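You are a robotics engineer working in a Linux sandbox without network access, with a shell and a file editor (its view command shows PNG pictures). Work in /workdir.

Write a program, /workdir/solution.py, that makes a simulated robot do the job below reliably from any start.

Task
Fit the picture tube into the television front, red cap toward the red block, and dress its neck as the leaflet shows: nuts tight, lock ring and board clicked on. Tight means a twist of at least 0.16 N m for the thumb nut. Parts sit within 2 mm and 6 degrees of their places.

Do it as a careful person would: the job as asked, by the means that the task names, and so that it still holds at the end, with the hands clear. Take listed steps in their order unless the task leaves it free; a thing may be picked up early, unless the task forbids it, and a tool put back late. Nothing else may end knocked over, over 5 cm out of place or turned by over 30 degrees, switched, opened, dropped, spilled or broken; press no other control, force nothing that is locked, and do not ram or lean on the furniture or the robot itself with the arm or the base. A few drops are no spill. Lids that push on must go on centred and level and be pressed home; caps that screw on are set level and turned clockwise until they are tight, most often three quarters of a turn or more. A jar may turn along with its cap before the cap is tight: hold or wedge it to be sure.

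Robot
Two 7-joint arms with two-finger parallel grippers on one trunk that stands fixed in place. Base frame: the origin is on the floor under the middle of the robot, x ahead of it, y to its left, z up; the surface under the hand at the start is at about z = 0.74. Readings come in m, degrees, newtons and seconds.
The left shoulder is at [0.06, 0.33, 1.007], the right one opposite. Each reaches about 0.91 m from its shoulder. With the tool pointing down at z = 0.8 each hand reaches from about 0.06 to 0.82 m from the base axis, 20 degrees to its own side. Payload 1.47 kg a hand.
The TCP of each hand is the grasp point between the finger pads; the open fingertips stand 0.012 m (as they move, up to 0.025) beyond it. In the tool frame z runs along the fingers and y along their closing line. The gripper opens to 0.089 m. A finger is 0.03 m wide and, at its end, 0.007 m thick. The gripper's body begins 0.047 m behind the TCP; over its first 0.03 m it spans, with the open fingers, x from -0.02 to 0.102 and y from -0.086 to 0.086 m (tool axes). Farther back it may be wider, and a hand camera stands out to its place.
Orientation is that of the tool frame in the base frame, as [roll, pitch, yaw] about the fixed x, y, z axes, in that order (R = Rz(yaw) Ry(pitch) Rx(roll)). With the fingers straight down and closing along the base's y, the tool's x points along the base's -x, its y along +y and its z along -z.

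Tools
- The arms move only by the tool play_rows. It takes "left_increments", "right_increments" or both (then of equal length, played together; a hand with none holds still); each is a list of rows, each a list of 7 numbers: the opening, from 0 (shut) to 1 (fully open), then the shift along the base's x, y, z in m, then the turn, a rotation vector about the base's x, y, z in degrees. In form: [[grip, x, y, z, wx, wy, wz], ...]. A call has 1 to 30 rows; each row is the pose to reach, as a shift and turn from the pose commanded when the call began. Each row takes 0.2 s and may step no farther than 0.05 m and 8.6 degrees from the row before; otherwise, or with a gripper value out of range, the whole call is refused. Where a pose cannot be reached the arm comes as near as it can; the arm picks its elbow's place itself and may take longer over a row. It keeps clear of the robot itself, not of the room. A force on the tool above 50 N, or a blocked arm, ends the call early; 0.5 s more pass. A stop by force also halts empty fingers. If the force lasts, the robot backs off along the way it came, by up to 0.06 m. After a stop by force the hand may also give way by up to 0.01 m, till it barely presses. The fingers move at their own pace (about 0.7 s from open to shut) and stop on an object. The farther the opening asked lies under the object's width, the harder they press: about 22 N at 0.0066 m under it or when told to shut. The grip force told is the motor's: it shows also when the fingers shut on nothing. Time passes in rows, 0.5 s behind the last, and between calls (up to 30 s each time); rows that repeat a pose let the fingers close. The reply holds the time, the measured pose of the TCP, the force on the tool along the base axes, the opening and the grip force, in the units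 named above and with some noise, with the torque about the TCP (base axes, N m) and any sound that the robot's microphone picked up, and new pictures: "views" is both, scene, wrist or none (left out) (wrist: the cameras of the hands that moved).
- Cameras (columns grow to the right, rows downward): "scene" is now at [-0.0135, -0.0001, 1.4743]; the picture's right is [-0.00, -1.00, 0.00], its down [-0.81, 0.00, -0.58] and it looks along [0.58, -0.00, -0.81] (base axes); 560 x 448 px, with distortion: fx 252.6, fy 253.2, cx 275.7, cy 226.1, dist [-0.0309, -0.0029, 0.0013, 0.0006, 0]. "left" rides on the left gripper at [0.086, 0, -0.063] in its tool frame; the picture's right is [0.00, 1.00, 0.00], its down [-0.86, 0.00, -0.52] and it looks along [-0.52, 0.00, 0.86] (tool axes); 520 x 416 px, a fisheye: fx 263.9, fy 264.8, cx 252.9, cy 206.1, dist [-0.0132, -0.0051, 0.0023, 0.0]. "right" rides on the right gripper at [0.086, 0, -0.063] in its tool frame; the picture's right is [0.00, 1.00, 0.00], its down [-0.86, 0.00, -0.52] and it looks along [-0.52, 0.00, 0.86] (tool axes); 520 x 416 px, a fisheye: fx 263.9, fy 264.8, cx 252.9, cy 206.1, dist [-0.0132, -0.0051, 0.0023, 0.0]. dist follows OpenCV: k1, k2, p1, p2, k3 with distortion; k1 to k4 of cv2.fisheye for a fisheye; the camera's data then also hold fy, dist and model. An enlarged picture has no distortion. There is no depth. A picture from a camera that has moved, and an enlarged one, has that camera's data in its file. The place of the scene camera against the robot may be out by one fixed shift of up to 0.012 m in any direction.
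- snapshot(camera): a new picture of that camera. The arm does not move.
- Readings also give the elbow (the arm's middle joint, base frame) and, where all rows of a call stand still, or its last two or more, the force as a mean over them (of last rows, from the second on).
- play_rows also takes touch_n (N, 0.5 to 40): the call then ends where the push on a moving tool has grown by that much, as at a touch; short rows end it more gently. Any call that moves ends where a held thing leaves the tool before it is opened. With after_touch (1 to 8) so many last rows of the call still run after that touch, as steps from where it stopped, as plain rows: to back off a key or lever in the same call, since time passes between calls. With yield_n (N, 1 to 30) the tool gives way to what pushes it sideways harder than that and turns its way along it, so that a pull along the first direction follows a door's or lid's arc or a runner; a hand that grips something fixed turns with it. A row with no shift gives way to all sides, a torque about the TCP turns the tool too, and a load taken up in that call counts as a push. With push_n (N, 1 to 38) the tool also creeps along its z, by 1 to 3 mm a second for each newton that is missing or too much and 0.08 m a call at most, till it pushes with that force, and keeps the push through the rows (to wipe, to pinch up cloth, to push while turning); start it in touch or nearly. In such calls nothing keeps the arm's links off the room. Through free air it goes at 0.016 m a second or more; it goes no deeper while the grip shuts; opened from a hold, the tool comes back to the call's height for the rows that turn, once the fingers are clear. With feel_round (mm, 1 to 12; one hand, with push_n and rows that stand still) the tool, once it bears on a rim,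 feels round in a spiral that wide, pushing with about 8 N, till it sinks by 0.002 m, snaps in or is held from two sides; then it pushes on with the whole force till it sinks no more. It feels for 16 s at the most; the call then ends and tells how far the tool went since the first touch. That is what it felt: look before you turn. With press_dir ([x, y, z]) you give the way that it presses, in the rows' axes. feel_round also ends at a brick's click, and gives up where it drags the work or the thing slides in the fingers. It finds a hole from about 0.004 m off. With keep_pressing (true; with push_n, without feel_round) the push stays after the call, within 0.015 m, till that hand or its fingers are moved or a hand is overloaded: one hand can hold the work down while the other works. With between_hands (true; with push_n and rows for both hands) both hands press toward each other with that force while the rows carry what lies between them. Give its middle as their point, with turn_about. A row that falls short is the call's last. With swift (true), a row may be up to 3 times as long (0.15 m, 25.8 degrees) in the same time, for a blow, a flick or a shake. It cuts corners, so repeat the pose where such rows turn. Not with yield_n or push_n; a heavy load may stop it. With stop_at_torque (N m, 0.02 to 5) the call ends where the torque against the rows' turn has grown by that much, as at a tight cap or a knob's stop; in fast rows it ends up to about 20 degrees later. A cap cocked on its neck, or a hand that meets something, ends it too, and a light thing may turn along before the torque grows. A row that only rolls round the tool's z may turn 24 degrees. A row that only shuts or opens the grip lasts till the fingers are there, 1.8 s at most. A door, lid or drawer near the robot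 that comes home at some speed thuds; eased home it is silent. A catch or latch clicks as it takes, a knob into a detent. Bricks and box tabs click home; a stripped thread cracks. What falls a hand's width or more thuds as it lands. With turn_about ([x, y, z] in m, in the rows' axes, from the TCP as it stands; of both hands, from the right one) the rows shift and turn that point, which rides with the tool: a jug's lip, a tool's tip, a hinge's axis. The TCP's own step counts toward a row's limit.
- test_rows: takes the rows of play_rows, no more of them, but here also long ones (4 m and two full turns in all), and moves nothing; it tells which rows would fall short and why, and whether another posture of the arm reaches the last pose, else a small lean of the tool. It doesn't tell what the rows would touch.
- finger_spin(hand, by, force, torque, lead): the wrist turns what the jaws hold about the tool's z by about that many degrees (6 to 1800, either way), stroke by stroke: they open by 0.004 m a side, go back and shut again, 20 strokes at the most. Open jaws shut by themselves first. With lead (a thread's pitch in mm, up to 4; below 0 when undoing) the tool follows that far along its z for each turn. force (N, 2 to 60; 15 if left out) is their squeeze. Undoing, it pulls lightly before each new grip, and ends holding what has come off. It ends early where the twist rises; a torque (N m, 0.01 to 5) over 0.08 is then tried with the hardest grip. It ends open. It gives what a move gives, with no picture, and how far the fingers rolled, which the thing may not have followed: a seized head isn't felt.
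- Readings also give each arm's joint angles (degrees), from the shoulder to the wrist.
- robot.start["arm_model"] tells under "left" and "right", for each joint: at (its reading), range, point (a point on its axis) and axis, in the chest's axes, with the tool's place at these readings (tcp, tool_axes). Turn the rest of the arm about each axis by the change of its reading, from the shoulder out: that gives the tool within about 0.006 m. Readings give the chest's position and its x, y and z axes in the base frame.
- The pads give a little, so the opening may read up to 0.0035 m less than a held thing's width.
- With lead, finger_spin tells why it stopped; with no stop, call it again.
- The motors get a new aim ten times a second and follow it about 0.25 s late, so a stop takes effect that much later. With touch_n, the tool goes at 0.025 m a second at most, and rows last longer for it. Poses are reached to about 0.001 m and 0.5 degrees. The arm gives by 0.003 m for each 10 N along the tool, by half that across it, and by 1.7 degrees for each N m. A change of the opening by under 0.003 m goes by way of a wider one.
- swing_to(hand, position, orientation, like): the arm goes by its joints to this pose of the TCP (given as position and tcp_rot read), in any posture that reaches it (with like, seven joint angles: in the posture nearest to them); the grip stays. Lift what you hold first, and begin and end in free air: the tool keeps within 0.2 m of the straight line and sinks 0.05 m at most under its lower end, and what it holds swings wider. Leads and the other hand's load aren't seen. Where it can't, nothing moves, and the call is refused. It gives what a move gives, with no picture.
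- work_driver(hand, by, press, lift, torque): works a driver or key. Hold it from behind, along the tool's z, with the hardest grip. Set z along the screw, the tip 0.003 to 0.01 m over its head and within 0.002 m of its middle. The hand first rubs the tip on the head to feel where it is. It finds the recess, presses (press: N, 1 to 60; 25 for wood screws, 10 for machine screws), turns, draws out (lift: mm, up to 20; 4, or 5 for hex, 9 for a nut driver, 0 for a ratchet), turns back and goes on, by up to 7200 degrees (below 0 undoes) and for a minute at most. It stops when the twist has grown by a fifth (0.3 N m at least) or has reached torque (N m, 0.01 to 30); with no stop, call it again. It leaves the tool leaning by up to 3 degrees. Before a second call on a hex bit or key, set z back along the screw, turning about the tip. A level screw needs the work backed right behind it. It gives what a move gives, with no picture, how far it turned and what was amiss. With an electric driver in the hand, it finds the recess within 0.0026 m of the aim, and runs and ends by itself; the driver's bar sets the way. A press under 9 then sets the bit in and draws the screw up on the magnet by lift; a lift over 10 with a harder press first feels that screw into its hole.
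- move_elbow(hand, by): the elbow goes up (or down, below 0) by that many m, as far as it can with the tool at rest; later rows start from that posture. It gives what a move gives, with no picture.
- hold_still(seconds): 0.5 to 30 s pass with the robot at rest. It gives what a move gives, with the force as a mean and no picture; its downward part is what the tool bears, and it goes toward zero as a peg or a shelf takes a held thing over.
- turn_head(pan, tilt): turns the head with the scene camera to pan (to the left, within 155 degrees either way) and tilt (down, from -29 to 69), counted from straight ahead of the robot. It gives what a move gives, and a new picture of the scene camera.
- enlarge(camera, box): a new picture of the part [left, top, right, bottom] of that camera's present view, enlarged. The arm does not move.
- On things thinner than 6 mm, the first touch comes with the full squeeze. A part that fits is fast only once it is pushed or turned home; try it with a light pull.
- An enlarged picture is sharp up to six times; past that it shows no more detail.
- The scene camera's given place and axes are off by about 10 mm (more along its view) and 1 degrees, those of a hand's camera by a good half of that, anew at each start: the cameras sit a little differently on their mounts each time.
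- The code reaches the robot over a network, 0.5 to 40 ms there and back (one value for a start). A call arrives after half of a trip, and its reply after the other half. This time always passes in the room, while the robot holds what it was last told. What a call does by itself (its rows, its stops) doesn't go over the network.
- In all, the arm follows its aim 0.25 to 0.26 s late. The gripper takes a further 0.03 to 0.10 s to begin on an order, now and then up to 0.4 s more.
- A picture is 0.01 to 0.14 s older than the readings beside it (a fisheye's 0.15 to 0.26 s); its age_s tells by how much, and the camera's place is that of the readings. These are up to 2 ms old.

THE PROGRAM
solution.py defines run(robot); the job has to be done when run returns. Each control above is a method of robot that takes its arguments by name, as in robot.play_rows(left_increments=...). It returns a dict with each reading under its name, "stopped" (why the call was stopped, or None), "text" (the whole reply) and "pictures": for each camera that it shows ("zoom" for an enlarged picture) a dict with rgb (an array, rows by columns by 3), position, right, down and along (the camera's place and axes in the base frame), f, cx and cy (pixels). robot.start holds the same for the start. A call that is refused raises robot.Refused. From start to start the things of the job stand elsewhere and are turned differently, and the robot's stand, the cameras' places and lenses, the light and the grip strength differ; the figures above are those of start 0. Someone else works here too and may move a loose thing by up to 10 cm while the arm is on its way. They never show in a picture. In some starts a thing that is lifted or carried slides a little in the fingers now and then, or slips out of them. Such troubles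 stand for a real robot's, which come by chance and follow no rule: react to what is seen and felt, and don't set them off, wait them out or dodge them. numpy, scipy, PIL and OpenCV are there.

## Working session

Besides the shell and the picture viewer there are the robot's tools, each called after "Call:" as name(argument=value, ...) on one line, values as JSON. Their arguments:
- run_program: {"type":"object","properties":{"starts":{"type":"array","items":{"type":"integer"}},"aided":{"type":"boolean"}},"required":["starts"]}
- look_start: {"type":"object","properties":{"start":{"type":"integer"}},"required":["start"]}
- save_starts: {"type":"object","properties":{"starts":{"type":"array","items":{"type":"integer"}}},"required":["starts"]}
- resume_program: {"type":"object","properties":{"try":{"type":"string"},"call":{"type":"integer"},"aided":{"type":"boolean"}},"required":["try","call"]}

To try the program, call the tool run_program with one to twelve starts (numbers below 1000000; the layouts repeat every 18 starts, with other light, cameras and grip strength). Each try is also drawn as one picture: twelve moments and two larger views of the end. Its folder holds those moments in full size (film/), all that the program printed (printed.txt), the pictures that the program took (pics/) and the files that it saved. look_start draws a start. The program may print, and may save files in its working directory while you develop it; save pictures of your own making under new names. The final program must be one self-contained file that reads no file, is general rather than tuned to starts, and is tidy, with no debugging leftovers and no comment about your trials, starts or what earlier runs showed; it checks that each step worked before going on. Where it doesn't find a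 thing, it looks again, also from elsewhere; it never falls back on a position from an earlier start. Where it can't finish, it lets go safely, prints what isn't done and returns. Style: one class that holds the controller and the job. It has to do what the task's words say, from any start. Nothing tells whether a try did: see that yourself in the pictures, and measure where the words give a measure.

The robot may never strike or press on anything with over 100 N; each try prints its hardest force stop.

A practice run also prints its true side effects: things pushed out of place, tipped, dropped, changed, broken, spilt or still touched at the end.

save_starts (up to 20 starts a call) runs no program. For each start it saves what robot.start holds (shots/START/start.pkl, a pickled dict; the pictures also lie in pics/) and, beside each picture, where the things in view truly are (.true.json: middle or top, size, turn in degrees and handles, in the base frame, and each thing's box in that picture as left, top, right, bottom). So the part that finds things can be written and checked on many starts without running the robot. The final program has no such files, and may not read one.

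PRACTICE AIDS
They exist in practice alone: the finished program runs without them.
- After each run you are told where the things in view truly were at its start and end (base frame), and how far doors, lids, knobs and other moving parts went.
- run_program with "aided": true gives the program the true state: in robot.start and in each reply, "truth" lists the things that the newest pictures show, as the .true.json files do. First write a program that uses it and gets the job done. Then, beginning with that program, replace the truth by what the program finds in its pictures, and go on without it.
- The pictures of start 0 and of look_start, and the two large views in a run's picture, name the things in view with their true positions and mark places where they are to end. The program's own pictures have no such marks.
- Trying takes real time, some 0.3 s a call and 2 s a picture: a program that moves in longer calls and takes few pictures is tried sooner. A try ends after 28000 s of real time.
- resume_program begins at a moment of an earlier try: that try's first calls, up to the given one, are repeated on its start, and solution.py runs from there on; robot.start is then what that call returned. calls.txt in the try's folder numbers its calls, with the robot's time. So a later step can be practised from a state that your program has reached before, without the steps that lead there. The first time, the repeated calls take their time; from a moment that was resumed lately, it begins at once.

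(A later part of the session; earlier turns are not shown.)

Call:
run_program(starts=[21,22,28,31,26,18])

```text
start 21: the program ran to its end; ended at 1657 s after 766 calls; force stops 0; side effects: none; picture: runs/018_start21/film.png
truly, at the start (base frame, m): television front middle [0.465, 0.015, 0.764], turned -90.0 degrees; picture tube middle [0.485, 0.275, 0.839], turned -90.0 degrees; degaussing coil middle [0.567, -0.4, 0.755], turned 65.0 degrees; deflection yoke middle [0.535, -0.2, 0.781], turned -90.0 degrees; purple magnet ring middle [0.34, -0.24, 0.756], turned 0.0 degrees; purple magnet ring middle [0.415, -0.31, 0.756], turned 0.0 degrees; red magnet ring middle [0.415, -0.17, 0.756], turned 0.0 degrees; red magnet ring middle [0.34, -0.31, 0.756], turned 0.0 degrees; blue magnet ring middle [0.415, -0.38, 0.756], turned 0.0 degrees; blue magnet ring middle [0.34, -0.17, 0.756], turned 0.0 degrees; spacer ring middle [0.415, -0.24, 0.756], turned -90.0 degrees; thumb nut middle [0.34, 0.365, 0.757], turned -90.0 degrees; thumb nut middle [0.34, 0.305, 0.757], turned -90.0 degrees; thumb nut middle [0.34, 0.245, 0.757], turned -90.0 degrees; thumb nut middle [0.352, 0.183, 0.757], turned -63.0 degrees; lock ring middle [0.34, -0.38, 0.753], turned -90.0 degrees
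truly, at the end (base frame, m): television front middle [0.463, 0.016, 0.764], turned -93.0 degrees; picture tube middle [0.463, 0.015, 0.843], turned -93.0 degrees; degaussing coil middle [0.465, 0.016, 0.789], turned -92.0 degrees; deflection yoke middle [0.463, 0.016, 0.859], turned -74.0 degrees; purple magnet ring middle [0.464, 0.016, 0.869], turned 81.0 degrees; purple magnet ring middle [0.464, 0.016, 0.866], turned 81.0 degrees; red magnet ring middle [0.464, 0.016, 0.872], turned 86.0 degrees; red magnet ring middle [0.464, 0.016, 0.875], turned 86.0 degrees; blue magnet ring middle [0.464, 0.016, 0.881], turned 86.0 degrees; blue magnet ring middle [0.464, 0.016, 0.878], turned 86.0 degrees; spacer ring middle [0.464, 0.016, 0.884], turned -62.0 degrees; thumb nut middle [0.401, 0.1, 0.783], turned -157.0 degrees; thumb nut middle [0.526, -0.069, 0.783], turned 160.0 degrees; thumb nut middle [0.533, 0.095, 0.783], turned -135.0 degrees; thumb nut middle [0.394, -0.063, 0.783], turned -135.0 degrees; lock ring middle [0.463, 0.015, 0.894], turned -33.0 degrees

start 22: the program ran to its end; ended at 1335 s after 655 calls; force stops 0; side effects: none; picture: runs/018_start22/film.png
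truly, at the start (base frame, m): television front middle [0.515, 0.173, 0.764], turned -90.0 degrees; picture tube middle [0.533, 0.433, 0.839], turned -90.0 degrees; degaussing coil middle [0.613, -0.197, 0.755], turned -123.0 degrees; deflection yoke middle [0.561, -0.057, 0.781], turned 45.0 degrees; purple magnet ring middle [0.391, -0.082, 0.756], turned 0.0 degrees; purple magnet ring middle [0.466, -0.152, 0.756], turned 0.0 degrees; red magnet ring middle [0.465, -0.012, 0.756], turned 0.0 degrees; red magnet ring middle [0.391, -0.152, 0.756], turned 0.0 degrees; blue magnet ring middle [0.466, -0.222, 0.756], turned 0.0 degrees; blue magnet ring middle [0.39, -0.012, 0.756], turned 0.0 degrees; spacer ring middle [0.466, -0.082, 0.756], turned -90.0 degrees; thumb nut middle [0.388, 0.523, 0.757], turned -90.0 degrees; thumb nut middle [0.388, 0.463, 0.757], turned -90.0 degrees; thumb nut middle [0.389, 0.403, 0.757], turned -90.0 degrees; thumb nut middle [0.389, 0.343, 0.757], turned -90.0 degrees; lock ring middle [0.391, -0.222, 0.753], turned -90.0 degrees
truly, at the end (base frame, m): television front middle [0.514, 0.171, 0.764], turned -91.0 degrees; picture tube middle [0.514, 0.171, 0.843], turned -91.0 degrees; degaussing coil middle [0.516, 0.171, 0.789], turned -91.0 degrees; deflection yoke middle [0.514, 0.171, 0.859], turned 73.0 degrees; purple magnet ring middle [0.514, 0.171, 0.869], turned -91.0 degrees; purple magnet ring middle [0.514, 0.171, 0.866], turned -91.0 degrees; red magnet ring middle [0.513, 0.171, 0.872], turned -92.0 degrees; red magnet ring middle [0.513, 0.171, 0.875], turned -92.0 degrees; blue magnet ring middle [0.514, 0.17, 0.878], turned -92.0 degrees; blue magnet ring middle [0.514, 0.17, 0.881], turned -92.0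 degrees; spacer ring middle [0.514, 0.17, 0.884], turned -60.0 degrees; thumb nut middle [0.446, 0.09, 0.783], turned 166.0 degrees; thumb nut middle [0.582, 0.251, 0.783], turned -161.0 degrees; thumb nut middle [0.45, 0.254, 0.783], turned -177.0 degrees; thumb nut middle [0.578, 0.087, 0.783], turned -166.0 degrees; lock ring middle [0.514, 0.171, 0.894], turned -61.0 degrees

start 28: the program ran to its end; ended at 774 s after 390 calls; force stops 0; side effects: none; picture: runs/018_start28/film.png
truly, at the start (base frame, m): television front middle [0.615, 0.065, 0.764], turned -90.0 degrees; picture tube middle [0.635, 0.325, 0.839], turned -90.0 degrees; degaussing coil middle [0.77, -0.288, 0.754], turned 115.0 degrees; deflection yoke middle [0.684, -0.1, 0.781], turned 124.0 degrees; purple magnet ring middle [0.49, -0.19, 0.756], turned 0.0 degrees; purple magnet ring middle [0.565, -0.26, 0.756], turned 0.0 degrees; red magnet ring middle [0.565, -0.12, 0.756], turned 0.0 degrees; red magnet ring middle [0.49, -0.26, 0.756], turned 0.0 degrees; blue magnet ring middle [0.565, -0.33, 0.756], turned 0.0 degrees; blue magnet ring middle [0.49, -0.12, 0.756], turned 0.0 degrees; spacer ring middle [0.565, -0.19, 0.756], turned -90.0 degrees; thumb nut middle [0.49, 0.415, 0.757], turned -90.0 degrees; thumb nut middle [0.49, 0.355, 0.757], turned -90.0 degrees; thumb nut middle [0.474, 0.3, 0.757], turned -30.0 degrees; thumb nut middle [0.49, 0.235, 0.757], turned -90.0 degrees; lock ring middle [0.49, -0.33, 0.753], turned -90.0 degrees
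truly, at the end (base frame, m): television front middle [0.615, 0.065, 0.764], turned -90.0 degrees; picture tube middle [0.614, 0.064, 0.843], turned -90.0 degrees; degaussing coil middle [0.77, -0.288, 0.754], turned 115.0 degrees; deflection yoke middle [0.684, -0.1, 0.781], turned 124.0 degrees; purple magnet ring middle [0.49, -0.19, 0.756], turned 0.0 degrees; purple magnet ring middle [0.565, -0.26, 0.756], turned 0.0 degrees; red magnet ring middle [0.565, -0.12, 0.756], turned 0.0 degrees; red magnet ring middle [0.49, -0.26, 0.756], turned 0.0 degrees; blue magnet ring middle [0.565, -0.33, 0.756], turned 0.0 degrees; blue magnet ring middle [0.49, -0.12, 0.756], turned 0.0 degrees; spacer ring middle [0.565, -0.19, 0.756], turned -90.0 degrees; thumb nut middle [0.549, 0.148, 0.783], turned -155.0 degrees; thumb nut middle [0.548, -0.016, 0.783], turned -161.0 degrees; thumb nut middle [0.68, -0.017, 0.783], turned -109.0 degrees; thumb nut middle [0.681, 0.147, 0.783], turned -140.0 degrees; lock ring middle [0.49, -0.33, 0.753], turned -90.0 degrees
Stopped: no hand can bring the coil to its place. Not done: coil, yoke, purple ring, purple ring, red ring, red ring, blue ring, blue ring, spacer, lock ring, board.

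start 31: the program ran to its end; ended at 1179 s after 539 calls; force stops 2, the hardest at 73 N; side effects: none; picture: runs/018_start31/film.png
truly, at the start (base frame, m): television front middle [0.479, 0.168, 0.764], turned -116.0 degrees; picture tube middle [0.485, 0.425, 0.839], turned -90.0 degrees; degaussing coil middle [0.615, -0.244, 0.753], turned -158.0 degrees; deflection yoke middle [0.498, -0.064, 0.781], turned -156.0 degrees; purple magnet ring middle [0.34, -0.09, 0.756], turned 0.0 degrees; purple magnet ring middle [0.415, -0.16, 0.756], turned 0.0 degrees; red magnet ring middle [0.415, -0.02, 0.756], turned 0.0 degrees; red magnet ring middle [0.34, -0.16, 0.756], turned 0.0 degrees; blue magnet ring middle [0.415, -0.23, 0.756], turned 0.0 degrees; blue magnet ring middle [0.34, -0.02, 0.756], turned 0.0 degrees; spacer ring middle [0.415, -0.09, 0.756], turned -90.0 degrees; thumb nut middle [0.34, 0.515, 0.757], turned -90.0 degrees; thumb nut middle [0.34, 0.455, 0.757], turned -90.0 degrees; thumb nut middle [0.34, 0.395, 0.757], turned -90.0 degrees; thumb nut middle [0.34, 0.335, 0.757], turned -90.0 degrees; lock ring middle [0.34, -0.23, 0.753], turned -90.0 degrees
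truly, at the end (base frame, m): television front middle [0.479, 0.168, 0.764], turned -117.0 degrees; picture tube middle [0.479, 0.168, 0.843], turned -117.0 degrees; degaussing coil middle [0.394, 0.155, 0.786], turned -78.0 degrees; deflection yoke middle [0.498, -0.064, 0.781], turned -156.0 degrees; purple magnet ring middle [0.34, -0.09, 0.756], turned 0.0 degrees; purple magnet ring middle [0.415, -0.16, 0.756], turned 0.0 degrees; red magnet ring middle [0.415, -0.02, 0.756], turned 0.0 degrees; red magnet ring middle [0.34, -0.16, 0.756], turned 0.0 degrees; blue magnet ring middle [0.415, -0.23, 0.756], turned 0.0 degrees; blue magnet ring middle [0.34, -0.02, 0.756], turned 0.0 degrees; spacer ring middle [0.415, -0.09, 0.756], turned -90.0 degrees; thumb nut middle [0.575, 0.21, 0.783], turned -175.0 degrees; thumb nut middle [0.5, 0.065, 0.783], turned 108.0 degrees; thumb nut middle [0.383, 0.125, 0.783], turned -130.0 degrees; thumb nut middle [0.458, 0.271, 0.783], turned -136.0 degrees; lock ring middle [0.34, -0.23, 0.753], turned -90.0 degrees
Stopped: the coil does not go into its place. Not done: coil, yoke, purple ring, purple ring, red ring, red ring, blue ring, blue ring, spacer, lock ring, board.

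start 26: the program ran to its end; ended at 117 s after 55 calls; force stops 0; side effects: none; picture: runs/018_start26/film.png
truly, at the start (base frame, m): television front middle [0.465, 0.166, 0.764], turned -90.0 degrees; picture tube middle [0.484, 0.426, 0.839], turned -90.0 degrees; degaussing coil middle [0.536, -0.114, 0.755], turned -9.0 degrees; deflection yoke middle [0.522, -0.314, 0.777], turned 128.0 degrees; purple magnet ring middle [0.34, -0.09, 0.756], turned 0.0 degrees; purple magnet ring middle [0.415, -0.16, 0.756], turned 0.0 degrees; red magnet ring middle [0.415, -0.02, 0.756], turned 0.0 degrees; red magnet ring middle [0.34, -0.16, 0.756], turned 0.0 degrees; blue magnet ring middle [0.416, -0.23, 0.756], turned 0.0 degrees; blue magnet ring middle [0.34, -0.02, 0.756], turned 0.0 degrees; spacer ring middle [0.415, -0.09, 0.756], turned -90.0 degrees; thumb nut middle [0.339, 0.515, 0.757], turned -90.0 degrees; thumb nut middle [0.351, 0.466, 0.757], turned -40.0 degrees; thumb nut middle [0.332, 0.408, 0.757], turned 76.0 degrees; thumb nut middle [0.339, 0.335, 0.757], turned -90.0 degrees; lock ring middle [0.328, -0.229, 0.753], turned -168.0 degrees
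truly, at the end (base frame, m): television front middle [0.465, 0.166, 0.764], turned -90.0 degrees; picture tube middle [0.484, 0.426, 0.839], turned -90.0 degrees; degaussing coil middle [0.536, -0.114, 0.755], turned -9.0 degrees; deflection yoke middle [0.522, -0.314, 0.777], turned 128.0 degrees; purple magnet ring middle [0.34, -0.09, 0.756], turned 0.0 degrees; purple magnet ring middle [0.415, -0.16, 0.756], turned 0.0 degrees; red magnet ring middle [0.415, -0.02, 0.756], turned 0.0 degrees; red magnet ring middle [0.34, -0.16, 0.756], turned 0.0 degrees; blue magnet ring middle [0.416, -0.23, 0.756], turned 0.0 degrees; blue magnet ring middle [0.34, -0.02, 0.756], turned 0.0 degrees; spacer ring middle [0.415, -0.09, 0.756], turned -90.0 degrees; thumb nut middle [0.339, 0.515, 0.757], turned -90.0 degrees; thumb nut middle [0.351, 0.466, 0.757], turned -40.0 degrees; thumb nut middle [0.332, 0.408, 0.757], turned 76.0 degrees; thumb nut middle [0.339, 0.335, 0.757], turned -90.0 degrees; lock ring middle [0.328, -0.229, 0.753], turned -168.0 degrees
Stopped: the right camera gives no clear view of the front. Not done: picture tube, thumb nut, thumb nut, thumb nut, thumb nut, coil, yoke, purple ring, purple ring, red ring, red ring, blue ring, blue ring, spacer, lock ring, board.

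start 18: the program ran to its end; ended at 128 s after 56 calls; force stops 0; side effects: none; picture: runs/018_start18/film.png
truly, at the start (base frame, m): television front middle [0.448, 0.053, 0.764], turned 86.0 degrees; picture tube middle [0.477, 0.294, 0.839], turned -89.0 degrees; degaussing coil middle [0.567, -0.338, 0.755], turned -153.0 degrees; deflection yoke middle [0.517, -0.2, 0.781], turned 149.0 degrees; purple magnet ring middle [0.338, -0.223, 0.756], turned 1.0 degrees; purple magnet ring middle [0.413, -0.292, 0.756], turned 1.0 degrees; red magnet ring middle [0.412, -0.152, 0.756], turned 1.0 degrees; red magnet ring middle [0.338, -0.293, 0.756], turned 1.0 degrees; blue magnet ring middle [0.414, -0.362, 0.756], turned 1.0 degrees; blue magnet ring middle [0.337, -0.153, 0.756], turned 1.0 degrees; spacer ring middle [0.413, -0.222, 0.756], turned -89.0 degrees; thumb nut middle [0.349, 0.373, 0.757], turned 25.0 degrees; thumb nut middle [0.332, 0.322, 0.757], turned -89.0 degrees; thumb nut middle [0.333, 0.262, 0.757], turned -89.0 degrees; thumb nut middle [0.333, 0.202, 0.757], turned -89.0 degrees; lock ring middle [0.329, -0.374, 0.753], turned 170.0 degrees
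truly, at the end (base frame, m): television front middle [0.448, 0.053, 0.764], turned 86.0 degrees; picture tube middle [0.477, 0.294, 0.839], turned -89.0 degrees; degaussing coil middle [0.567, -0.338, 0.755], turned -153.0 degrees; deflection yoke middle [0.517, -0.2, 0.781], turned 149.0 degrees; purple magnet ring middle [0.338, -0.223, 0.756], turned 1.0 degrees; purple magnet ring middle [0.413, -0.292, 0.756], turned 1.0 degrees; red magnet ring middle [0.412, -0.152, 0.756], turned 1.0 degrees; red magnet ring middle [0.338, -0.293, 0.756], turned 1.0 degrees; blue magnet ring middle [0.414, -0.362, 0.756], turned 1.0 degrees; blue magnet ring middle [0.337, -0.153, 0.756], turned 1.0 degrees; spacer ring middle [0.413, -0.222, 0.756], turned -89.0 degrees; thumb nut middle [0.349, 0.373, 0.757], turned 25.0 degrees; thumb nut middle [0.332, 0.322, 0.757], turned -89.0 degrees; thumb nut middle [0.333, 0.262, 0.757], turned -89.0 degrees; thumb nut middle [0.333, 0.202, 0.757], turned -89.0 degrees; lock ring middle [0.329, -0.374, 0.753], turned 170.0 degrees
Stopped: the right camera gives no clear view of the front. Not done: picture tube, thumb nut, thumb nut, thumb nut, thumb nut, coil, yoke, purple ring, purple ring, red ring, red ring, blue ring, blue ring, spacer, lock ring, board.
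```

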